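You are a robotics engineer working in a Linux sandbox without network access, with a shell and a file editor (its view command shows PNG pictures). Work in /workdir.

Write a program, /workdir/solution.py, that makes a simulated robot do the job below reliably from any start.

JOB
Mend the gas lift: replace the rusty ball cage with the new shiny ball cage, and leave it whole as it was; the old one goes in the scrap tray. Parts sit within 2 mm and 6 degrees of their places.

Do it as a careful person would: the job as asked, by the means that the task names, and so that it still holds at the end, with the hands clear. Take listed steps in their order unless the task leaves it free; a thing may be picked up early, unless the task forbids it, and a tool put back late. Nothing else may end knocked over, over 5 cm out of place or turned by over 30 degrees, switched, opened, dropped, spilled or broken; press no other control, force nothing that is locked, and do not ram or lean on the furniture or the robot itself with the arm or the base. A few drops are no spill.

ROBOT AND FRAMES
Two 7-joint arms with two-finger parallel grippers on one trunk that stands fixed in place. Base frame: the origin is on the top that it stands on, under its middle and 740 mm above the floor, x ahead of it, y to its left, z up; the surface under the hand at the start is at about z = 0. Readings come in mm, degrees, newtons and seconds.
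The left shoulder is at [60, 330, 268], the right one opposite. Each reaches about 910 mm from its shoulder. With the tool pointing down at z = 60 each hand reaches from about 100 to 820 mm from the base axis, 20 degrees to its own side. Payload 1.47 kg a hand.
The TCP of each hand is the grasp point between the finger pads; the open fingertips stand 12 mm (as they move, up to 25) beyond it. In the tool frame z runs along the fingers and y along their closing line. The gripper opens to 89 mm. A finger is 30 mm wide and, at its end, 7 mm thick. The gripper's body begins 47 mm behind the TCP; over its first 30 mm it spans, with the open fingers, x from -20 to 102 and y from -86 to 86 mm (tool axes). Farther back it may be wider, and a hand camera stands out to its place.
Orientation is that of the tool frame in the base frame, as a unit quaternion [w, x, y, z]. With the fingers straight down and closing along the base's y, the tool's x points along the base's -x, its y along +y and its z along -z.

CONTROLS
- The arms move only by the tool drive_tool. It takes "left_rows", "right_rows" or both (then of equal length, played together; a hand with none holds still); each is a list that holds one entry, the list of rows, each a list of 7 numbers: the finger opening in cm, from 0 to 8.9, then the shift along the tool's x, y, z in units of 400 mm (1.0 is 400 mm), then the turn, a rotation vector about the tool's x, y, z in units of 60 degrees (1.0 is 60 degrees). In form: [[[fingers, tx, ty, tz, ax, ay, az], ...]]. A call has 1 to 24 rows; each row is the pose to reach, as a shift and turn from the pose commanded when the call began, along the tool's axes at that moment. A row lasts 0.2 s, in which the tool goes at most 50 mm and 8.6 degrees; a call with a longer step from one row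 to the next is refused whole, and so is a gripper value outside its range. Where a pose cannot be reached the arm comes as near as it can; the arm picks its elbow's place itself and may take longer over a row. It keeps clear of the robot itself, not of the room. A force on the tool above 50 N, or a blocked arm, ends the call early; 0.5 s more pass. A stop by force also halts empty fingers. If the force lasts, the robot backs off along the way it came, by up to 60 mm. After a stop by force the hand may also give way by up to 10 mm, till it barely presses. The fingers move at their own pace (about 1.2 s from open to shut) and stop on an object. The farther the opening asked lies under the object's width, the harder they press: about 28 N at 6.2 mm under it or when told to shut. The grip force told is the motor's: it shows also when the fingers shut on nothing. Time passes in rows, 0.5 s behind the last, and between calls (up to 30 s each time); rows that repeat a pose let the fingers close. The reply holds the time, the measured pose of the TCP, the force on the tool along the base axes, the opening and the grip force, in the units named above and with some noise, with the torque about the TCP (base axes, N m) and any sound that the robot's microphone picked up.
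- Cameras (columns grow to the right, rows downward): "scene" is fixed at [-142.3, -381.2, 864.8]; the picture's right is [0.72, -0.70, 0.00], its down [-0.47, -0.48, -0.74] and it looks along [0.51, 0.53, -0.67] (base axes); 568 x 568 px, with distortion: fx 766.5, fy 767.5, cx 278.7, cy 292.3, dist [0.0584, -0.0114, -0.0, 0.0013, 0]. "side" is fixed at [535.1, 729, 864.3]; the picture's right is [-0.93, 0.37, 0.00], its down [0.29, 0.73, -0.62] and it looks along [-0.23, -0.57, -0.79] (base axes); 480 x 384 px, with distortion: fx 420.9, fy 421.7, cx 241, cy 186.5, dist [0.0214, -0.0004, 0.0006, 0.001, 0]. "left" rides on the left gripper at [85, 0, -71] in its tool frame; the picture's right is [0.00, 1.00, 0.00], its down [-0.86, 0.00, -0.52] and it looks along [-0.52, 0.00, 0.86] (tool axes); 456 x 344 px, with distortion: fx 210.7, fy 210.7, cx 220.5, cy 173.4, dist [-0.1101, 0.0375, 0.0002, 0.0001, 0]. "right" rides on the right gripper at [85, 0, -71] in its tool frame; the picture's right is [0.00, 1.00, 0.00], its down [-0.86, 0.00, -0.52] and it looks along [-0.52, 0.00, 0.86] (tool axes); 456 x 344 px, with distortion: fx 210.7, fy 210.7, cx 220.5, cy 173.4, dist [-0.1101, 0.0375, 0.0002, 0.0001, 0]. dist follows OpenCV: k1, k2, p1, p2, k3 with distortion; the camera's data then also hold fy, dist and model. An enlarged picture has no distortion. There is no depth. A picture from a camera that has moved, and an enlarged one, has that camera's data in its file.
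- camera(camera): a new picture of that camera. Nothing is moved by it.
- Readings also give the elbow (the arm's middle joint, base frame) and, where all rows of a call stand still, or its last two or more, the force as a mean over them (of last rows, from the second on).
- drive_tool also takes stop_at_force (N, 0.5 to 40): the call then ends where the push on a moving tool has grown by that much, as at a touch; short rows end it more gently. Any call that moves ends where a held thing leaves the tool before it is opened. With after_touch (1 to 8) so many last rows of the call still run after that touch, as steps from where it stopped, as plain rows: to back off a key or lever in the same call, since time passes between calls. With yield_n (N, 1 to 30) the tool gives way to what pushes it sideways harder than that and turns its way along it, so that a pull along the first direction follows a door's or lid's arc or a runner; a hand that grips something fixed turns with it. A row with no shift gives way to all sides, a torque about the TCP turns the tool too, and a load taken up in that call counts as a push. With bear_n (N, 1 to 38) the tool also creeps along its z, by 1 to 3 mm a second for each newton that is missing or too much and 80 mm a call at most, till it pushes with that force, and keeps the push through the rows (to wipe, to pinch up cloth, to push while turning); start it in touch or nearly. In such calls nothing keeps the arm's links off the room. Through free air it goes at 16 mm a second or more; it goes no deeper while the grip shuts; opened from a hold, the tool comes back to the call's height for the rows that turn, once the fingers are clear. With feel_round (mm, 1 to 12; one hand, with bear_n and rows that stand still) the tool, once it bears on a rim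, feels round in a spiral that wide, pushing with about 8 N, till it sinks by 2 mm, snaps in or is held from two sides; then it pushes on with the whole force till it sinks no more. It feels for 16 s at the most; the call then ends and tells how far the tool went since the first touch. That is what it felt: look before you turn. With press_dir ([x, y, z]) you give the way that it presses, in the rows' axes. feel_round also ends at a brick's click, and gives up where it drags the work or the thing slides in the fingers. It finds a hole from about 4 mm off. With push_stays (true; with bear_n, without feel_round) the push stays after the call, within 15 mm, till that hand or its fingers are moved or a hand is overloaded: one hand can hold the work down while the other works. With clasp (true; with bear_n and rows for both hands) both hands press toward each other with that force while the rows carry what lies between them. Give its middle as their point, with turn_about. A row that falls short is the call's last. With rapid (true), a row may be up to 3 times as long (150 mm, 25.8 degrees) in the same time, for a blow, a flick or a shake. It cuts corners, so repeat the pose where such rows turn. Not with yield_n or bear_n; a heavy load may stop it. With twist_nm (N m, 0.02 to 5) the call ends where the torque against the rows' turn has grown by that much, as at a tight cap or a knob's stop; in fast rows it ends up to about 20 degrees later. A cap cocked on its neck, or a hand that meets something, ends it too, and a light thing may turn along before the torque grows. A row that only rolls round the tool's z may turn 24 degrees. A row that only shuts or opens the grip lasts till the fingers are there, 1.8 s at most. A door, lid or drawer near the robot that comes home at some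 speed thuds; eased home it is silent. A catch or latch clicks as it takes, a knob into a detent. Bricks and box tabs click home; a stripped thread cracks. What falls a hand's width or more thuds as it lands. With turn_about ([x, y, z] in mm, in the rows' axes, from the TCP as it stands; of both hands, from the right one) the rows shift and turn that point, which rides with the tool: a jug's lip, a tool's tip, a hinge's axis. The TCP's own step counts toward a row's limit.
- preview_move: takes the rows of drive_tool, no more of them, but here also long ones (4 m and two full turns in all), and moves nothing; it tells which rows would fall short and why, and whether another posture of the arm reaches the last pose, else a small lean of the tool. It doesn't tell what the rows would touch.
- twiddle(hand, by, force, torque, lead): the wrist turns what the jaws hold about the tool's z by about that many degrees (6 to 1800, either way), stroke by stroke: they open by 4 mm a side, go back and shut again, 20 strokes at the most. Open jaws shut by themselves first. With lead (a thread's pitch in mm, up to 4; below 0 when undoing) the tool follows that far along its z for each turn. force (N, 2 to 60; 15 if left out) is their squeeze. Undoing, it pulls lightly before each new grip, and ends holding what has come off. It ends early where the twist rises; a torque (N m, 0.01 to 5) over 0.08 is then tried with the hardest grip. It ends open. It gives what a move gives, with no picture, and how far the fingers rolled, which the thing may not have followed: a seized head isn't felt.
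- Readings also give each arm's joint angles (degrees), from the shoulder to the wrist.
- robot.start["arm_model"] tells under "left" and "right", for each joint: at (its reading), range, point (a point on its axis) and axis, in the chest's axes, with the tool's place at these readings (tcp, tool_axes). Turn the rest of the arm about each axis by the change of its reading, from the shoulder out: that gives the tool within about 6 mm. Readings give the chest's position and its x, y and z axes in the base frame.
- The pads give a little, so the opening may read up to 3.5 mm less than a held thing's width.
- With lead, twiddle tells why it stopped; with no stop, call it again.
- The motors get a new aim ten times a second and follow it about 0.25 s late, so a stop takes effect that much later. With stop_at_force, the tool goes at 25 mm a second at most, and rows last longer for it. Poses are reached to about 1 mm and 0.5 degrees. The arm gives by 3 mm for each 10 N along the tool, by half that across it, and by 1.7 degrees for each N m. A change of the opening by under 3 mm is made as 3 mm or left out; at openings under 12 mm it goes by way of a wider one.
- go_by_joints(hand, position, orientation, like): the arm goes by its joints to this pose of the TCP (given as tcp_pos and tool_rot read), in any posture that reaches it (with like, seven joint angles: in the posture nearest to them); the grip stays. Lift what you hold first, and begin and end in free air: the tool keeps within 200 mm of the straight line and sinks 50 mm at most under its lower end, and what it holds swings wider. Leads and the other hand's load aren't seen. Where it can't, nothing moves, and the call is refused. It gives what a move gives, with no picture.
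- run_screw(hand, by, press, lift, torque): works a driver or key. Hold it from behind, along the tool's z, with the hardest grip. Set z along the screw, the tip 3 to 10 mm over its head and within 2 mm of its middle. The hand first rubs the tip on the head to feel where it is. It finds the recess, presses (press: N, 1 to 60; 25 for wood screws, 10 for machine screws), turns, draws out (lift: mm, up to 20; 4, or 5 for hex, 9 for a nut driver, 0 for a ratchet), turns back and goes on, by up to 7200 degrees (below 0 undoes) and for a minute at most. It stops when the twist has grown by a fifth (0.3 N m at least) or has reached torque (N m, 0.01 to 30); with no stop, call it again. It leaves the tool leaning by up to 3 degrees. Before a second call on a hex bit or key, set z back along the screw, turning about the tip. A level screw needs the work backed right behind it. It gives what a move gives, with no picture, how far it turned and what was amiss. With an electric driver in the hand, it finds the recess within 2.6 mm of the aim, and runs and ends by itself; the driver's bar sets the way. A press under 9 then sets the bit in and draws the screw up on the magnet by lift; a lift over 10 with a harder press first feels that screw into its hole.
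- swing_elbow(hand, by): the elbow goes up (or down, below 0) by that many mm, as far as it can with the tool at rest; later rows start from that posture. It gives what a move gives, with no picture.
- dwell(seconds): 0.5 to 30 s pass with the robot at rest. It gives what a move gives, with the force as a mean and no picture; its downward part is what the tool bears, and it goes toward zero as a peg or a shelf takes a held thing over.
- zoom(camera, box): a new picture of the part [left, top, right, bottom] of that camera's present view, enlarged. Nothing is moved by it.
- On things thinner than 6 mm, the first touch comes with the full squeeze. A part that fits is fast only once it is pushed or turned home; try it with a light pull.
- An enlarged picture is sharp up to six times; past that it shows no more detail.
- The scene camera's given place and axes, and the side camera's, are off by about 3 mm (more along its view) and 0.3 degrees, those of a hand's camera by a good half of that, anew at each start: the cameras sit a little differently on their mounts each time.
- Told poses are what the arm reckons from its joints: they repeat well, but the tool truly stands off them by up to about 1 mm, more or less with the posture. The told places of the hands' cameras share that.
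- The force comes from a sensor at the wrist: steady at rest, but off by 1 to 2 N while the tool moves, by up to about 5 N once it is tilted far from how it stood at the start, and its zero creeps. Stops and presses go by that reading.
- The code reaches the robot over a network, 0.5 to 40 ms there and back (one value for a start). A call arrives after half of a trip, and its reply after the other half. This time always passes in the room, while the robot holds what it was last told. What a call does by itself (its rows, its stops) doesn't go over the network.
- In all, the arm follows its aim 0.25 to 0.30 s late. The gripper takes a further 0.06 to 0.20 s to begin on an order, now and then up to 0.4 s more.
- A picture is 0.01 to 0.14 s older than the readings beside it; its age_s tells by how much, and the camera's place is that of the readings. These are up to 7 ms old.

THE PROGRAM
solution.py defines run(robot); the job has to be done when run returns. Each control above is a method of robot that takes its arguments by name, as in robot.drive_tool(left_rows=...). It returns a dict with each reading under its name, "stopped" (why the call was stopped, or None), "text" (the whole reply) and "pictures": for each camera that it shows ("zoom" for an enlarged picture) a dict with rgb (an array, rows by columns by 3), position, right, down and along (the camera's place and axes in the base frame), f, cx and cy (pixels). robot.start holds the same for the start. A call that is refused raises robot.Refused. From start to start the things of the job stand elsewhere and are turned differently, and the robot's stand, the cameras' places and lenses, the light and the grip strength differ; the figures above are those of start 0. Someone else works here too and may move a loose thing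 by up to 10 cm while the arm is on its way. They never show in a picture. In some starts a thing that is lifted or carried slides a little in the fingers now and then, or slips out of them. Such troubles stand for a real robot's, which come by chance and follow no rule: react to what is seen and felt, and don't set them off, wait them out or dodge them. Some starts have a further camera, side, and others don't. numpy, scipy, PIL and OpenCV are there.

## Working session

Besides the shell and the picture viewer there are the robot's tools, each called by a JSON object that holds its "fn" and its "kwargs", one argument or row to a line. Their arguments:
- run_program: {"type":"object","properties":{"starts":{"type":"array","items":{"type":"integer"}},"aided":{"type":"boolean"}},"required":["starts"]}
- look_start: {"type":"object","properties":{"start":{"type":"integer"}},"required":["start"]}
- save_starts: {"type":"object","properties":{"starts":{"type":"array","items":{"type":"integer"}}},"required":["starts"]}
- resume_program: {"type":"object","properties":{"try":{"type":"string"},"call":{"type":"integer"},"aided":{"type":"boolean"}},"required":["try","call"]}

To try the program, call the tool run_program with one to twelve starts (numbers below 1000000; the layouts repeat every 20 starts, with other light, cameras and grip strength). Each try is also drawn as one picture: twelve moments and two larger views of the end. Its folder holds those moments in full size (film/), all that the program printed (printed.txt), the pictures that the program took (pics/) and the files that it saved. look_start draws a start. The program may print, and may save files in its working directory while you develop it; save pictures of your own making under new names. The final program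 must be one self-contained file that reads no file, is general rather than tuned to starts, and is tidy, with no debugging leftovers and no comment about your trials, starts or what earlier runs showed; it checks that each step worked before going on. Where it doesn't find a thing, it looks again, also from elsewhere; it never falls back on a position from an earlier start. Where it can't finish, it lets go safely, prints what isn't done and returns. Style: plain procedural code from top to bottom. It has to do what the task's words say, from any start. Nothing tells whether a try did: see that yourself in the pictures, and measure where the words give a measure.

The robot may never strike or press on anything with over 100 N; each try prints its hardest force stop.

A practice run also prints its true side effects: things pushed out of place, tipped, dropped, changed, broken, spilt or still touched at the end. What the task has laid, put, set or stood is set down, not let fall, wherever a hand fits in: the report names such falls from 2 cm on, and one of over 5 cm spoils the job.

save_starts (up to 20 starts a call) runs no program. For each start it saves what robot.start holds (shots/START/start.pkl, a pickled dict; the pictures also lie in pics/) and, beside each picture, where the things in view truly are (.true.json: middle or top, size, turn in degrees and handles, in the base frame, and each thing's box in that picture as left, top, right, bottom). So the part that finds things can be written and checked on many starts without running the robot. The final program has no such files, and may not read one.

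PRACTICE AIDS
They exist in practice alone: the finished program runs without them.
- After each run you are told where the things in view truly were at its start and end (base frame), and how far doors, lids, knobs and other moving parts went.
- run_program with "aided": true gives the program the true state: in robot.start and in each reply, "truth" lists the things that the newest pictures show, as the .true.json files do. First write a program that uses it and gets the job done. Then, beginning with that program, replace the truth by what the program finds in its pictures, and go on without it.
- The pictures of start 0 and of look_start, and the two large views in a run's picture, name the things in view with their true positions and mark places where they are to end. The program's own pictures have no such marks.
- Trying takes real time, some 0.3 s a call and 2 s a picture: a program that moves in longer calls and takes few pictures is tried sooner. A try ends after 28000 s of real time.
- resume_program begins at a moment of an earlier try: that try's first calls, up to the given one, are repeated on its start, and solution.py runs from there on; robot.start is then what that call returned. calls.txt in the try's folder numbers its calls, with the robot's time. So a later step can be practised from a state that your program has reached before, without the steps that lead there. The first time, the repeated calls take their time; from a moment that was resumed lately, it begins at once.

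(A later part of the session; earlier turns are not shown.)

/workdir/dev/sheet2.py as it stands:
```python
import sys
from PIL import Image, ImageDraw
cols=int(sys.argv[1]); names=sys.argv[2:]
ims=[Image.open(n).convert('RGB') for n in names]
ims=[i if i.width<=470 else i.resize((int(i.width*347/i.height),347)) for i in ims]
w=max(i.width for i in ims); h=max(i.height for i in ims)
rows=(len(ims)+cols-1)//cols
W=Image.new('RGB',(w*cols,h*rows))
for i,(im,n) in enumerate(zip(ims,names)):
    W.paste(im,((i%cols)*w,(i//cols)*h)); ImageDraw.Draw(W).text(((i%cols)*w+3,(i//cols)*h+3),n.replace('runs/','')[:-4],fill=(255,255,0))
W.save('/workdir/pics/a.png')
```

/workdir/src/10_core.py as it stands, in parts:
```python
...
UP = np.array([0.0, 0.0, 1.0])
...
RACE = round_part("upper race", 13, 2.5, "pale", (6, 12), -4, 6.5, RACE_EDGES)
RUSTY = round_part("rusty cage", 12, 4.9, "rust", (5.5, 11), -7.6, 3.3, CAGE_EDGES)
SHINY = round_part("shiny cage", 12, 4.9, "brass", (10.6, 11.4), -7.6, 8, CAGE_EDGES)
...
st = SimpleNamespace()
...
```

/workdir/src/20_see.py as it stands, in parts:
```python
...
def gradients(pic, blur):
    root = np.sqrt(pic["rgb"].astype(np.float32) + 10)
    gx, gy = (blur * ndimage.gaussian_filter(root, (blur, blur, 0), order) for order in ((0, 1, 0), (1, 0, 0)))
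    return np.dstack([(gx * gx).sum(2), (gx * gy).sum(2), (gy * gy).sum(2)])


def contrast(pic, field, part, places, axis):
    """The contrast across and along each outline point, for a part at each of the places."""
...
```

```bash
cd /workdir; cut -c1-200 runs/010_start5/log.txt | grep -v ' pic ' | sed 's/mend>//; s/ J=\[[^]]*\]//; s/>drive//' | head -330 | awk 'NR<=95 || NR>255'
```

```text
#1 [2.4] go_by_joints l p=[401.0, 479.0, 429.8] ypr=[59.9 -0.1 -0.1] F=[0.1, 0.1, -0.1] g=88.8/0.0
#2 [4.1] go_by_joints r p=[380.9, -129.6, 369.5] ypr=[-0.1 25.  -0. ] F=[0.5, -0.9, 0.4] g=88.8/0.1
#3 [5.1] explore>survey>fly r p=[379.2, -130.4, 370.1] ypr=[-0.1 25.  -0. ] F=[0.2, -0.6, 0.2] g=88.8/0.0
   balance [140. 153. 132.] [1.01 1.   1.  ]
   lift score 0.6377025
   FIT p002 lift guess=[370.  -2. 173.] got=[371.02  -0.65 173.  ] axis=[0. 0. 1.] sharp=0.97 col=0.72
   block score 1.0
   FIT p003 shiny cage guess=[ 300.82 -131.94   27.  ] got=[ 300.68 -131.62   27.  ] axis=[0. 0. 1.] sharp=1.00 col=0.99
   tray [ 476. -172.] [113. 145.] 86
#7 [8.6] explore>survey>fly r p=[348.5, 109.6, 370.1] ypr=[-0.2 25.  -0.2] F=[0.5, -0.7, 0.4] g=88.8/0.0
#9 [10.4] calibrate>set_fingers r p=[348.2, 109.7, 370.4] ypr=[-0.1 25.  -0. ] F=[0.6, -0.9, 0.3] g=40.0/0.0
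#10 [12.6] calibrate>fly r p=[369.4, -1.1, 238.9] ypr=[-44.8   0.1   0.3] F=[-0.1, 0.2, 0.3] g=40.0/0.0
   FIT p005 lift guess=[371.02  -0.65 173.  ] got=[371.76   1.14 172.94] axis=[0. 0. 1.] sharp=0.98 col=0.70
#12 [14.9] calibrate>fly r p=[370.7, 0.8, 238.6] ypr=[ 0.2 -0.1 -0. ] F=[-0.2, 0.0, -0.1] g=40.0/0.0
   FIT p006 lift guess=[371.76   1.14 172.94] got=[371.75  -0.43 172.92] axis=[0. 0. 1.] sharp=0.95 col=0.71
#14 [16.7] calibrate>settle r p=[372.3, 0.3, 208.6] ypr=[ 0.1 -0.1 -0. ] F=[0.1, 0.5, 0.4] g=40.0/0.0
#15 [17.7] calibrate>settle r p=[373.3, -0.2, 207.4] ypr=[0.1 0.  0. ] F=[-0.2, 0.1, 0.5] g=40.0/0.1
#16 [18.6] calibrate>settle r p=[374.3, 0.5, 208.3] ypr=[ 0.1 -0.1 -0. ] F=[-0.4, 0.0, 0.2] g=40.0/0.1
#17 [19.6] calibrate>settle r p=[373.7, 0.6, 208.2] ypr=[-0.5  0.3  0.2] F=[-0.4, 0.2, 0.5] g=40.0/0.0
#18 [20.7] calibrate>lower>move_z r p=[373.8, 0.6, 201.1] ypr=[-0.5  0.3  0.1] F=[-0.3, 0.3, 0.3] g=40.0/0.0
#19 [23.2] calibrate>lower>move_z r p=[373.7, 0.1, 193.6] ypr=[-0.5  0.3  0.1] F=[-0.7, 0.4, 0.8] g=40.0/0.3 STOP stopped in row 10 (right hand): the 
   CAL [373.66   0.35 169.24] [-1.91  0.77  0.68]
#20 [24.5] calibrate>move_z r p=[373.5, 0.3, 233.7] ypr=[-0.5  0.3  0.2] F=[-0.3, 0.1, 0.0] g=40.0/0.1
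#21 [25.5] bring>locate>inspect>fly r p=[373.4, 0.5, 251.3] ypr=[ 0.1 -0.1 -0. ] F=[-0.3, 0.0, -0.2] g=40.0/0.1
   FIT p007 cap guess=[373.66   0.35 191.44] got=[373.76   0.69 191.37] axis=[0. 0. 1.] sharp=0.96 col=1.00
#23 [26.9] bring>take>set_fingers r p=[373.4, 0.5, 251.3] ypr=[ 0.1 -0.1 -0. ] F=[-0.2, 0.1, -0.3] g=30.0/0.0
#24 [28.2] bring>take>settle r p=[373.9, 1.1, 222.6] ypr=[0.1 0.  0. ] F=[0.0, -0.1, 0.2] g=30.0/0.0
#25 [29.2] bring>take>settle r p=[373.9, 1.1, 222.8] ypr=[ 0.1 -0.1 -0. ] F=[0.1, -0.1, 0.1] g=30.0/0.0
#26 [30.2] bring>take>settle r p=[373.5, 0.0, 222.7] ypr=[ 0.1 -0.1 -0. ] F=[0.1, 0.0, 0.2] g=30.0/0.2
#27 [31.1] bring>take>settle r p=[373.6, 1.3, 222.5] ypr=[ 0.2 -0.1 -0. ] F=[0.0, 0.1, 0.1] g=30.0/0.0
#28 [32.7] bring>take>lower>move_z r p=[373.8, 1.0, 205.3] ypr=[ 0.1 -0.1 -0. ] F=[0.0, 0.1, 0.0] g=30.0/0.1
#29 [34.4] bring>take>lower>move_z r p=[373.8, 1.2, 200.5] ypr=[0.1 0.  0. ] F=[0.1, 0.2, 0.5] g=30.0/0.1
#30 [35.4] bring>take>settle r p=[373.9, 1.2, 200.6] ypr=[ 0.1 -0.1 -0. ] F=[0.0, 0.3, 0.5] g=30.0/0.1
#31 [36.3] bring>take>settle r p=[373.9, -0.1, 200.6] ypr=[-0.5  0.5  0.2] F=[0.0, 0.1, 0.3] g=30.0/0.1
#32 [37.3] bring>take>settle r p=[373.5, 1.3, 200.9] ypr=[ 0.3 -0.3 -0.2] F=[-0.2, -0.2, 0.5] g=30.0/0.0
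#33 [38.2] bring>take>settle r p=[373.5, 0.3, 200.7] ypr=[-0.2  0.2 -0.2] F=[-0.3, -0.3, 0.2] g=30.0/0.0
#34 [39.4] bring>take>set_fingers r p=[373.6, -0.1, 200.6] ypr=[-0.2  0.2 -0.3] F=[-1.7, -3.0, 1.5] g=20.0/27.5
#35 [41.3] bring>take>move_z r p=[373.7, 0.6, 226.0] ypr=[-0.1  0.2 -0.2] F=[-0.3, 0.0, 0.0] g=20.0/27.4 >> heard: pop
   turn cap -0.22849641381350239 0
#38 [42.5] bring>park>set_down>carry_over>fly>move_z r p=[373.9, 0.8, 227.9] ypr=[-0.1  0.2 -0.1] F=[-0.5, 0.2, -0.4] g=20.0/28.0
#39 [44.0] bring>park>set_down>carry_over>fly r p=[329.5, 99.8, 227.6] ypr=[-0.1  0.2 -0.2] F=[-0.4, 0.0, 0.0] g=20.0/27.4
#40 [46.0] bring>park>set_down>carry_over>fly r p=[329.3, 99.0, 51.5] ypr=[-0.1  0.2 -0.2] F=[-0.2, 0.3, 0.3] g=20.0/27.7
   FIT p008 cap guess=[329.46  99.81  42.34] got=[330.03  99.96  42.04] axis=[-0.  0.  1.] sharp=0.98 col=1.00
   hang cap [-0.19  0.85  9.15] -> [-0.77  1.    9.46] axis [ 0.01 -0.   -1.  ]
#42 [47.4] bring>park>set_down>settle r p=[328.5, 99.0, 39.2] ypr=[-0.1  0.2 -0.2] F=[-0.2, -0.2, 0.2] g=20.0/28.2
#43 [48.3] bring>park>set_down>settle r p=[329.7, 98.5, 39.9] ypr=[-0.6  0.1  0.3] F=[-0.1, 0.1, 0.1] g=20.0/27.5
#44 [49.3] bring>park>set_down>settle r p=[329.1, 99.7, 39.6] ypr=[-0.1 -0.3 -0.3] F=[0.0, 0.3, 0.4] g=20.0/28.0
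#45 [50.2] bring>park>set_down>settle r p=[329.1, 98.7, 39.7] ypr=[-0.1  0.1  0.3] F=[-0.4, 0.0, -0.1] g=20.0/27.9
#46 [51.4] bring>park>set_down>lower>move_z r p=[329.2, 98.7, 33.1] ypr=[-0.1  0.1  0.3] F=[0.0, -0.1, 0.3] g=20.0/27.7
#47 [53.5] bring>park>set_down>lower>move_z r p=[329.3, 99.1, 26.9] ypr=[-0.1  0.1  0.3] F=[-0.3, -0.1, 0.7] g=20.0/28.0 STOP stopped in row 8 (right 
#48 [54.7] bring>park>set_down>release>let_go>set_fingers r p=[329.2, 99.1, 26.8] ypr=[-0.1  0.1  0.3] F=[-0.3, 0.1, 0.2] g=30.0/0.0
#49 [56.0] bring>park>set_down>release>let_go>move_z r p=[328.9, 98.3, 71.5] ypr=[-0.1  0.1  0.3] F=[-0.3, -0.3, 0.0] g=30.0/0.0
#50 [57.0] bring>inspect>fly r p=[329.4, 99.4, 78.4] ypr=[-0.1  0.   0.3] F=[-0.1, 0.2, 0.4] g=30.0/0.1
   FIT p009 cap guess=[330.05 100.15  18.  ] got=[329.42  99.99  17.17] axis=[0. 0. 1.] sharp=0.98 col=1.00
   PUT cap [330.05 100.15  18.  ] [329.42  99.99  17.17]
#52 [59.0] bring>locate>inspect>fly>move_z r p=[329.9, 100.0, 225.1] ypr=[-0.1  0.   0.3] F=[-0.4, -0.1, 0.4] g=30.0/0.0
#53 [60.6] bring>locate>inspect>fly r p=[373.0, -0.4, 229.6] ypr=[-0.3  0.1 -0.1] F=[-0.4, -0.1, 0.1] g=30.0/0.0
   FIT p010 tube guess=[373.66   0.35 169.24] got=[373.68   0.43 168.88] axis=[0. 0. 1.] sharp=0.66 col=1.00
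#55 [62.2] bring>take>set_fingers r p=[373.0, 0.0, 229.7] ypr=[-0.3  0.1 -0.2] F=[-0.4, 0.0, 0.2] g=60.0/0.2
#56 [63.7] bring>take>settle r p=[373.3, 0.5, 198.6] ypr=[-0.3  0.1 -0.2] F=[-0.3, 0.2, 0.3] g=60.0/0.0
#57 [64.7] bring>take>settle r p=[373.3, 0.4, 198.6] ypr=[ 0.2  0.1 -0.2] F=[-0.2, 0.1, 0.4] g=60.0/0.0
#58 [65.6] bring>take>settle r p=[374.4, 0.3, 198.5] ypr=[ 0.2 -0.   0.3] F=[-0.1, -0.3, 0.4] g=60.0/0.1
#59 [66.6] bring>take>settle r p=[373.5, 0.5, 197.5] ypr=[-0.3  0.1 -0.2] F=[-0.1, -0.3, 0.5] g=60.0/0.1
#60 [68.7] bring>take>lower>move_z r p=[373.6, 0.5, 167.0] ypr=[-0.3  0.1 -0.2] F=[-0.2, -0.2, 0.4] g=60.0/0.0
#61 [70.5] bring>take>lower>move_z r p=[373.5, 0.6, 162.0] ypr=[-0.3  0.1 -0.2] F=[-0.3, -0.1, 0.4] g=60.0/0.1
#62 [71.4] bring>take>settle r p=[373.5, 0.6, 162.1] ypr=[-0.3  0.1 -0.2] F=[-0.2, -0.1, 0.5] g=60.0/0.1
#63 [73.3] bring>take>set_fingers r p=[373.4, 0.3, 162.1] ypr=[-0.3 -0.  -0.3] F=[0.0, -0.2, 0.3] g=50.0/27.3
#64 [75.5] bring>take>move_z r p=[373.1, 0.5, 191.6] ypr=[-0.3 -0.1 -0.1] F=[-0.6, -0.9, -2.5] g=50.0/28.4
#65 [78.1] bring>take>move_z r p=[373.1, 0.3, 316.1] ypr=[-0.3 -0.1  0.1] F=[-0.6, -0.2, -2.5] g=50.0/28.2
   turn tube -0.3437767397042819 0
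#68 [79.2] bring>park>set_down>carry_over>fly>move_z r p=[373.0, 0.3, 317.8] ypr=[-0.3 -0.1  0.1] F=[-0.4, -0.4, -2.9] g=50.0/27.3
#69 [81.0] bring>park>set_down>carry_over>fly r p=[229.4, -19.8, 317.5] ypr=[-0.3 -0.1  0.1] F=[-0.4, 0.2, -2.4] g=50.0/28.2
#70 [82.9] bring>park>set_down>carry_over>fly r p=[229.6, -19.8, 142.0] ypr=[-0.3 -0.1  0.1] F=[-0.3, 0.0, -2.5] g=50.0/27.3
   FIT p011 tube guess=[229.86 -19.73 149.14] got=[230.32 -19.16 148.38] axis=[ 0. -0.  1.] sharp=0.88 col=0.91
   hang tube [-0.28  0.08 -7.14] -> [-0.73  0.65 -6.38] axis [-0. -0. -1.]
#72 [84.4] bring>park>set_down>settle r p=[229.3, -20.5, 130.0] ypr=[-0.3 -0.1  0.1] F=[-0.3, -0.3, -2.5] g=50.0/28.0
#73 [85.3] bring>park>set_down>settle r p=[229.3, -20.5, 130.1] ypr=[-0.3 -0.1  0.1] F=[-0.3, -0.2, -2.6] g=50.0/27.5
#74 [86.3] bring>park>set_down>settle r p=[229.0, -20.5, 130.8] ypr=[-0.6 -0.  -0.2] F=[-0.6, -0.5, -2.4] g=50.0/27.7
#75 [87.4] bring>park>set_down>lower>move_z r p=[229.4, -20.1, 125.1] ypr=[-0.6 -0.  -0.2] F=[-0.6, -0.4, -2.6] g=50.0/28.2
#76 [89.7] bring>park>set_down>lower>move_z r p=[229.4, -20.4, 117.8] ypr=[-0.6 -0.  -0.2] F=[-0.1, -0.4, -2.4] g=50.0/28.0 STOP stopped in row 9 (rig
#77 [90.6] bring>park>set_down>release>let_go>set_fingers r p=[229.5, -20.3, 118.0] ypr=[-0.6 -0.  -0.2] F=[0.0, -0.2, 0.5] g=59.6/0.0
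#78 [92.0] bring>park>set_down>release>let_go>move_z r p=[229.0, -20.6, 163.0] ypr=[-0.6 -0.  -0.2] F=[-0.6, -0.4, 0.5] g=59.6/0.1
#79 [92.9] bring>inspect>fly r p=[229.3, -19.6, 185.3] ypr=[-0.6 -0.  -0.2] F=[-0.4, -0.2, 0.2] g=59.6/0.1
   FIT p012 tube guess=[230.14 -19.73 125.  ] got=[229.81 -19.75 124.21] axis=[0. 0. 1.] sharp=0.71 col=1.00
   PUT tube [230.14 -19.73 125.  ] [229.81 -19.75 124.21]
#81 [94.4] bring>locate>inspect>fly>move_z r p=[230.0, -19.5, 221.6] ypr=[-0.6 -0.1 -0.2] F=[-0.3, 0.0, 0.4] g=59.6/0.0
#82 [96.1] bring>locate>inspect>fly r p=[373.3, -0.1, 225.6] ypr=[-0.2  0.1 -0.3] F=[-0.5, -0.4, 0.4] g=59.6/0.1
   FIT p013 upper race guess=[373.66   0.35 165.24] got=[373.26   0.2  165.52] axis=[0. 0. 1.] sharp=0.77 col=0.73
#84 [97.8] bring>take>set_fingers r p=[373.7, 0.8, 225.1] ypr=[-0.2  0.1 -0.3] F=[-0.7, -0.3, 0.5] g=35.6/0.1
#85 [99.1] bring>take>settle r p=[372.7, 1.0, 196.2] ypr=[-0.2  0.1 -0.3] F=[-0.6, -0.4, 0.4] g=35.6/0.1
#86 [100.1] bring>take>settle r p=[373.5, -0.7, 196.5] ypr=[ 0.3 -0.   0.2] F=[-0.4, 0.1, 0.6] g=35.6/0.1
#87 [101.0] bring>take>settle r p=[373.7, 0.3, 196.4] ypr=[-0.2  0.   0.2] F=[-0.4, -0.2, 0.2] g=35.6/0.2
#88 [102.0] bring>take>settle r p=[372.7, 0.5, 196.4] ypr=[ 0.3  0.1 -0.3] F=[-0.3, -0.1, 0.3] g=35.6/0.1
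#89 [103.1] bring>take>lower>move_z r p=[372.7, 0.5, 188.8] ypr=[ 0.3  0.1 -0.3] F=[-0.8, -0.2, 0.2] g=35.6/0.0
#90 [104.9] bring>take>lower>move_z r p=[373.1, 0.7, 184.7] ypr=[ 0.3  0.1 -0.3] F=[-0.7, -0.1, 0.2] g=35.6/0.0
#241 [255.5] bring>take>settle r p=[485.0, -166.3, 37.6] ypr=[ 0.  -0.1  0. ] F=[-0.7, -0.4, 0.4] g=34.4/0.1
#242 [256.4] bring>take>lower>move_z r p=[483.7, -166.2, 33.3] ypr=[ 0.  -0.1  0. ] F=[-0.5, -0.4, 0.5] g=34.4/0.1
#243 [258.2] bring>take>lower>move_z r p=[484.1, -166.7, 28.6] ypr=[ 0.  -0.1  0. ] F=[-0.4, -0.6, 0.7] g=34.4/0.0
#244 [259.1] bring>take>settle r p=[484.0, -166.7, 28.6] ypr=[ 0.  -0.1  0. ] F=[-0.5, -0.8, 0.6] g=34.4/0.1
#245 [260.1] bring>take>settle r p=[485.1, -166.9, 28.7] ypr=[ 0.  -0.1  0. ] F=[-0.5, -0.7, 0.5] g=34.4/0.0
#246 [261.1] bring>take>settle r p=[485.5, -165.8, 28.6] ypr=[ 0.  -0.1  0. ] F=[0.4, -1.0, 3.0] g=34.4/0.1
#247 [262.0] bring>take>settle r p=[484.6, -165.8, 28.5] ypr=[0.1 0.3 0.1] F=[0.0, 0.2, 3.0] g=34.4/0.1
#248 [263.4] bring>take>set_fingers r p=[484.6, -166.5, 29.1] ypr=[0.1 0.2 0. ] F=[-0.7, -1.1, 4.5] g=23.6/28.0
#249 [264.9] bring>take>move_z r p=[484.8, -166.7, 48.0] ypr=[0.1 0.2 0.1] F=[-0.7, -0.3, 0.1] g=23.6/27.6
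   turn rusty cage 0 0
#251 [266.5] bring>scrap>carry_over>fly r p=[483.7, -166.6, 145.8] ypr=[0.1 0.3 0. ] F=[-0.5, -0.1, 0.3] g=23.6/27.5
   tray [ 484. -161.] [112. 132.] 86
   turn rusty cage -0.00045698600786181487 0
#254 [268.3] bring>scrap>set_down>carry_over>fly r p=[482.7, -161.4, 56.1] ypr=[0.1 0.3 0.1] F=[-0.7, -0.6, 0.2] g=23.6/27.8
   FIT p036 rusty cage guess=[ 482.93 -161.16   33.34] got=[ 482.86 -160.28   33.72] axis=[ 0. -0.  1.] sharp=0.90 col=1.00
   hang rusty cage [-0.37  0.2  22.76] -> [-0.3   1.08 22.39] axis [ 0.01  0.   -1.  ]
#256 [269.7] bring>scrap>set_down>settle r p=[483.1, -162.1, 42.3] ypr=[0.1 0.3 0. ] F=[-0.5, -0.1, 0.7] g=23.6/27.7
#257 [270.7] bring>scrap>set_down>settle r p=[483.6, -162.5, 43.5] ypr=[0.1 0.3 0.1] F=[-0.5, -0.1, 0.4] g=23.6/27.8
#258 [271.8] bring>scrap>set_down>lower>move_z r p=[484.0, -162.5, 37.4] ypr=[0.1 0.3 0.1] F=[-0.8, -0.5, 0.4] g=23.6/28.5
#259 [274.4] bring>scrap>set_down>lower>move_z r p=[484.0, -162.5, 29.1] ypr=[0.1 0.2 0. ] F=[-0.4, -0.3, 2.6] g=23.6/28.1
AGAIN the rusty cage found nothing to stand on
#260 [275.5] bring>let_go>set_fingers r p=[483.4, -161.9, 28.5] ypr=[0.1 0.1 0. ] F=[-1.7, 0.8, 4.7] g=33.5/0.2
#261 [276.9] bring>let_go>move_z r p=[483.0, -163.1, 72.0] ypr=[0.1 0.1 0. ] F=[-0.6, -0.2, 0.4] g=33.5/0.0
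#262 [279.9] bring>locate>search>survey>fly r p=[379.7, -129.9, 370.6] ypr=[-0.1 25.  -0.2] F=[0.1, -1.8, 0.3] g=33.5/0.0
#264 [282.6] bring>locate>search>survey>fly r p=[349.7, 110.6, 369.9] ypr=[-0.1 25.  -0.2] F=[0.0, -1.4, 0.3] g=33.5/0.1
#266 [286.4] bring>locate>search>survey>fly r p=[469.5, -300.3, 370.3] ypr=[-21.1  25.    0. ] F=[-0.2, -1.1, 0.5] g=33.5/0.0
#268 [289.3] bring>locate>search>survey>fly r p=[480.1, -19.6, 369.9] ypr=[-0.1 25.1 -0. ] F=[0.6, -1.5, 0.6] g=33.5/0.0
#270 [292.1] bring>locate>search>survey>fly r p=[329.9, 200.0, 329.1] ypr=[-0.2 25.  -0.1] F=[0.3, -1.2, 0.2] g=33.5/0.0
FAILED the rusty cage was not found
```

```bash
cd /workdir; grep -E "FIT|hang|PUT|AGAIN|tray|STOP" runs/010_start5/log.txt | cut -c1-170 | tail -n +22| head -40;  cd runs/010_start5; python ../../dev/sheet2.py 5 map.png f002.png f003.png f006.png f007.png f008.png f010.png f011.png f012.png f013.png f014.png f015.png f016.png f017.png f018.png f020.png f021.png f022.png f024.png f025.png; ls f*.png | tr '\n' ' '
```

```text
   hang upper race [-0.05  0.14 19.46] -> [-1.27  1.08 18.95] axis [ 0.  0. -1.]
#111 [126.1] mend>bring>park_on_cap>set_down>lower>move_z>drive r p=[328.0, 99.1, 39.1] ypr=[-0.2  0.   0. ] F=[-0.4, -0.1, 1.2] g=26.0/27.9 J=[  47   24   11  120   -8  
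   FIT p016 upper race guess=[329.28 100.18  19.64] got=[328.9  100.    19.75] axis=[0. 0. 1.] sharp=0.99 col=1.00
   PUT upper race [329.28 100.18  19.64] [328.9  100.    19.75]
   FIT p017 rusty cage guess=[373.66   0.35 161.64] got=[374.74   0.69 159.89] axis=[0. 0. 1.] sharp=0.82 col=0.84
   FIT p018 lower race guess=[373.66   0.35 156.74] got=[373.51   0.54 157.34] axis=[0. 0. 1.] sharp=0.76 col=0.74
   tray [ 483. -170.] [112. 132.] 86
   FIT p020 rusty cage guess=[ 482.19 -170.57   33.69] got=[ 482.54 -169.79   34.08] axis=[-0.  0.  1.] sharp=0.90 col=1.00
   hang rusty cage [-0.94  0.44 22.51] -> [-1.28  1.22 22.12] axis [ 0.  0. -1.]
#146 [163.6] mend>bring>scrap>set_down>lower>move_z>drive r p=[482.5, -171.5, 29.0] ypr=[-0.2  0.1 -0. ] F=[-0.7, -0.5, 1.1] g=23.6/28.4 J=[  26   17   -5  133    3   30 
   FIT p021 rusty cage guess=[ 483.74 -170.29    8.9 ] got=[ 483.39 -170.86    6.45] axis=[0. 0. 1.] sharp=0.99 col=1.00
   PUT rusty cage [ 483.74 -170.29    8.9 ] [ 483.39 -170.86    6.45]
   FIT p022 rusty cage guess=[ 483.74 -170.29    8.9 ] got=[ 483.32 -170.84    6.45] axis=[0. 0. 1.] sharp=0.99 col=1.00
   tray [ 484. -171.] [111. 131.] 86
   FIT p024 rusty cage guess=[ 483.86 -170.84   33.85] got=[ 483.52 -169.69   34.17] axis=[-0. -0.  1.] sharp=0.95 col=1.00
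   hang rusty cage [-0.18 -0.24 22.75] -> [ 0.16  0.91 22.43] axis [-0.01 -0.   -1.  ]
#173 [190.2] mend>bring>scrap>set_down>lower>move_z>drive r p=[484.0, -171.3, 29.3] ypr=[-0.2 -0.  -0.2] F=[-1.0, -0.4, 0.6] g=23.6/28.3 J=[  26   17   -5  132    3   31 
   FIT p025 rusty cage guess=[ 483.84 -170.48    8.9 ] got=[ 484.25 -170.55    6.42] axis=[0. 0. 1.] sharp=0.99 col=1.00
   PUT rusty cage [ 483.84 -170.48    8.9 ] [ 484.25 -170.55    6.42]
   FIT p026 rusty cage guess=[ 483.84 -170.48    8.9 ] got=[ 484.21 -170.58    6.39] axis=[0. 0. 1.] sharp=0.99 col=1.00
   tray [ 483. -170.] [111. 132.] 86
   FIT p028 rusty cage guess=[ 482.61 -169.88   33.29] got=[ 482.96 -168.55   33.67] axis=[-0.  0.  1.] sharp=0.94 col=1.00
   hang rusty cage [ 0.45 -0.28 22.81] -> [ 0.1   1.05 22.43] axis [ 0.  0. -1.]
#202 [219.0] mend>bring>scrap>set_down>lower>move_z>drive r p=[484.3, -170.6, 29.4] ypr=[0.  0.1 0. ] F=[-0.4, -0.1, 0.6] g=23.6/27.7 J=[  26   17   -5  132    3   31 -16
   FIT p029 rusty cage guess=[ 484.16 -169.55    8.9 ] got=[ 483.7  -169.56    6.35] axis=[0. 0. 1.] sharp=0.99 col=1.00
   PUT rusty cage [ 484.16 -169.55    8.9 ] [ 483.7  -169.56    6.35]
   FIT p030 rusty cage guess=[ 484.16 -169.55    8.9 ] got=[ 483.77 -169.6     6.3 ] axis=[0. 0. 1.] sharp=0.99 col=1.00
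   tray [ 484. -167.] [111. 133.] 85
   FIT p032 rusty cage guess=[ 484.52 -167.26   33.1 ] got=[ 485.07 -167.37   33.83] axis=[ 0. -0.  1.] sharp=0.90 col=1.00
   hang rusty cage [ 0.69  1.15 22.8 ] -> [ 0.13  1.04 22.07] axis [-0. -0. -1.]
#232 [248.1] mend>bring>scrap>set_down>lower>move_z>drive r p=[484.9, -167.1, 29.0] ypr=[-0.1 -0.3  0.1] F=[-0.3, -0.5, 0.9] g=23.6/28.1 J=[  26   17   -5  132    3   30 
   FIT p033 rusty cage guess=[ 484.9  -166.01    8.9 ] got=[ 484.93 -166.36    6.25] axis=[0. 0. 1.] sharp=0.99 col=1.00
   PUT rusty cage [ 484.9  -166.01    8.9 ] [ 484.93 -166.36    6.25]
   FIT p034 rusty cage guess=[ 484.9  -166.01    8.9 ] got=[ 484.88 -166.3     6.34] axis=[0. 0. 1.] sharp=0.99 col=1.00
   tray [ 484. -161.] [112. 132.] 86
   FIT p036 rusty cage guess=[ 482.93 -161.16   33.34] got=[ 482.86 -160.28   33.72] axis=[ 0. -0.  1.] sharp=0.90 col=1.00
   hang rusty cage [-0.37  0.2  22.76] -> [-0.3   1.08 22.39] axis [ 0.01  0.   -1.  ]
AGAIN the rusty cage found nothing to stand on
f002.png f003.png f005.png f006.png f007.png f008.png f009.png f010.png f011.png f012.png f013.png f014.png f015.png f016.png f017.png f018.png f020.png f021.png f022.png f024.png f025.png f026.png f028.png f029.png f030.png f032.png f033.png f034.png f036.png film.png 
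```

View /workdir/pics/a.png

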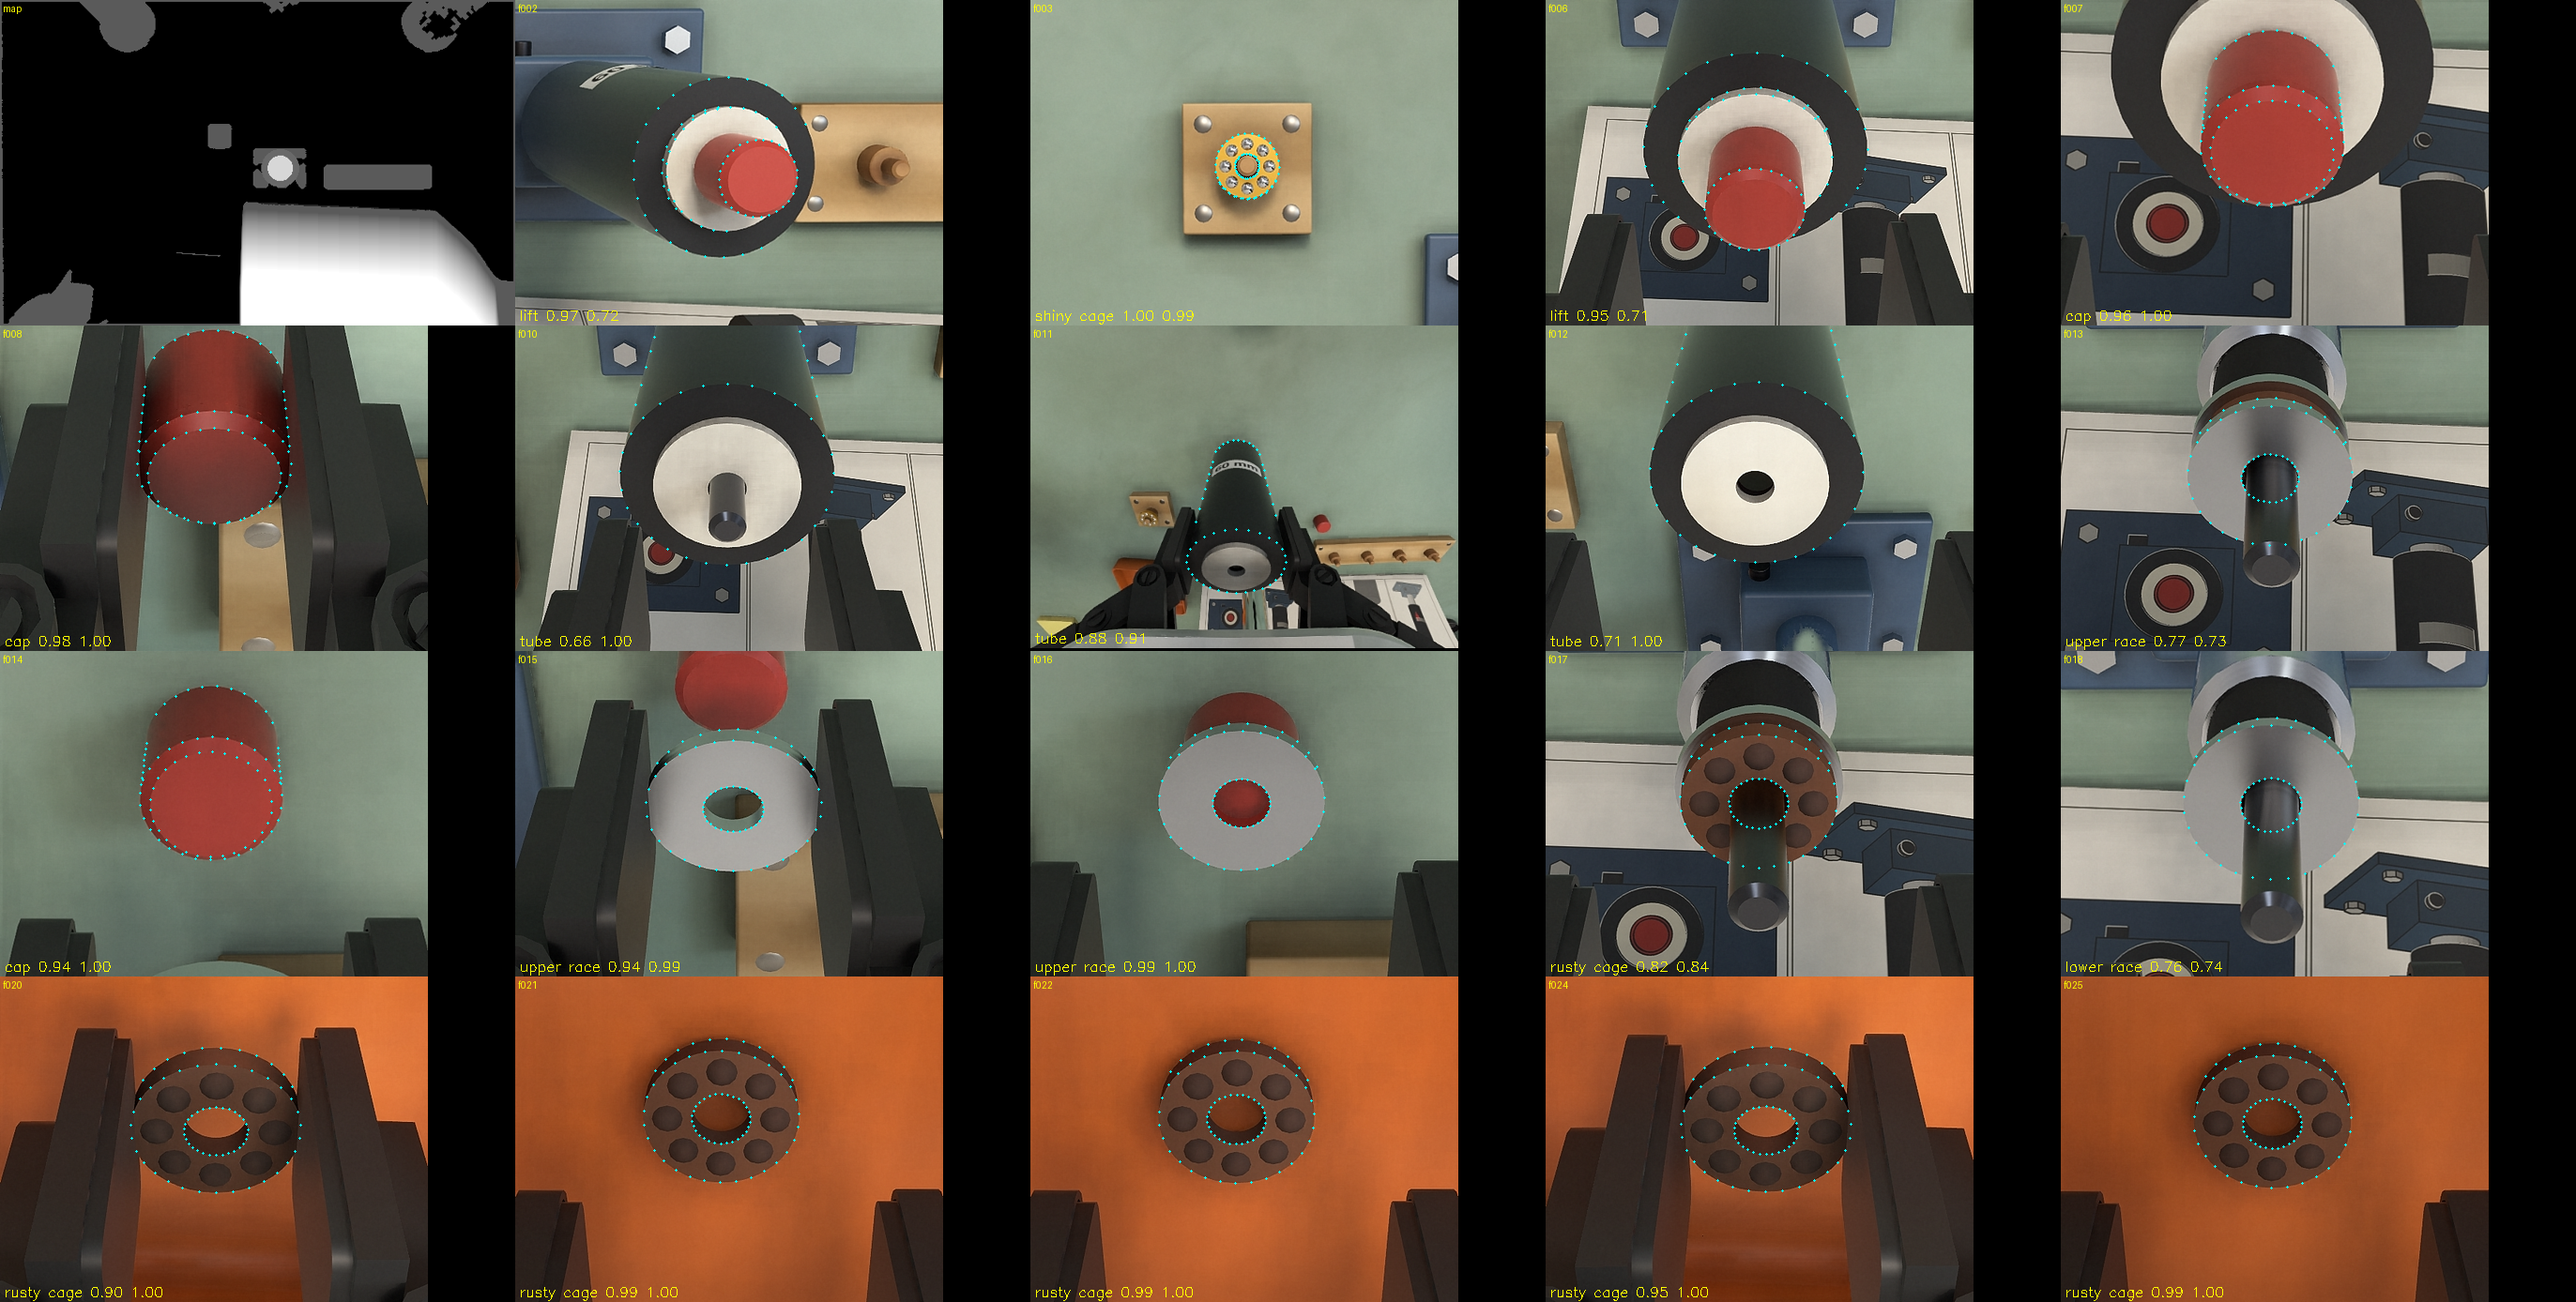

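```bash
cd /workdir; cat > dev/off.py <<'E'
import sys, pickle, glob, numpy as np
from PIL import Image
src=''.join(open(f).read() for f in sorted(glob.glob('/workdir/src/*.py')))
exec(src)
np.set_printoptions(precision=2, suppress=True, linewidth=200)
def log(*a): print(*a)
LAST={}
def note(pic, part, guess, place, axis, sharp, coloured): LAST.update(place=place,axis=axis,sharp=sharp,coloured=coloured)
def dump(*a): pass
def load(run,n):
    d=pickle.load(open(f'/workdir/runs/{run}/p{n:03d}.pkl','rb')); p=dict(d['pic'],rgb=np.array(Image.open(f'/workdir/runs/{run}/p{n:03d}.png')))
    try:
        f=pickle.load(open(f'/workdir/runs/{run}/f{n:03d}.pkl','rb')); p['position']=f['position']; st.balance=f['balance']
    except FileNotFoundError: f=None
    return p,f,d
E
cat > dev/d1.py <<'E'
exec(open('/workdir/dev/off.py').read())
def dims(run,n,part,z):
    p,f,d=load(run,n); view=p['position']-f['place']; c=f['place']+view*(z-f['place'][2])/view[2]
    F=gradients(p,1.2); e=part.edges
    def cost(q):
        P=SimpleNamespace(**vars(part)); P.edges=[(q[2],0,180),(q[3],0,180),(q[2],q[4],65)]
        return -np.sqrt(contrast(p,F,P,(c+[q[0],q[1],0])[None],UP)[0]).mean()
    k=norm(p['position']-c)/norm(view)
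    q0=np.array([0,0,e[0][0]*k,e[1][0]*k,e[2][1]])
    q=optimize.minimize(cost,q0,method='Nelder-Mead',options=dict(initial_simplex=q0+np.vstack([np.zeros(5),.1*np.eye(5)]),xatol=.003,fatol=1e-6)).x
    print(n,part.name,c[:2]+q[:2],q[2:])
for n,part,z in [(17,RUSTY,161.64),(21,RUSTY,8.5),(25,RUSTY,8.5),(13,RACE,165.24),(18,RACE,156.74),(16,RACE,19.9),(3,SHINY,26.5)]: dims('010_start5',n,part,z)
E
python dev/d1.py
```

```text
17 rusty cage [373.64   0.69] [11.83  4.47  3.72]
21 rusty cage [ 482.11 -170.84] [11.8   4.46  3.76]
25 rusty cage [ 482.91 -170.54] [11.79  4.45  3.72]
13 upper race [373.44   0.19] [13.03  4.47  2.64]
18 upper race [373.83   0.53] [13.05  4.49  2.6 ]
16 upper race [328.81  99.99] [13.    4.44  2.59]
3 shiny cage [ 300.69 -131.63] [11.84  4.53  3.84]
```

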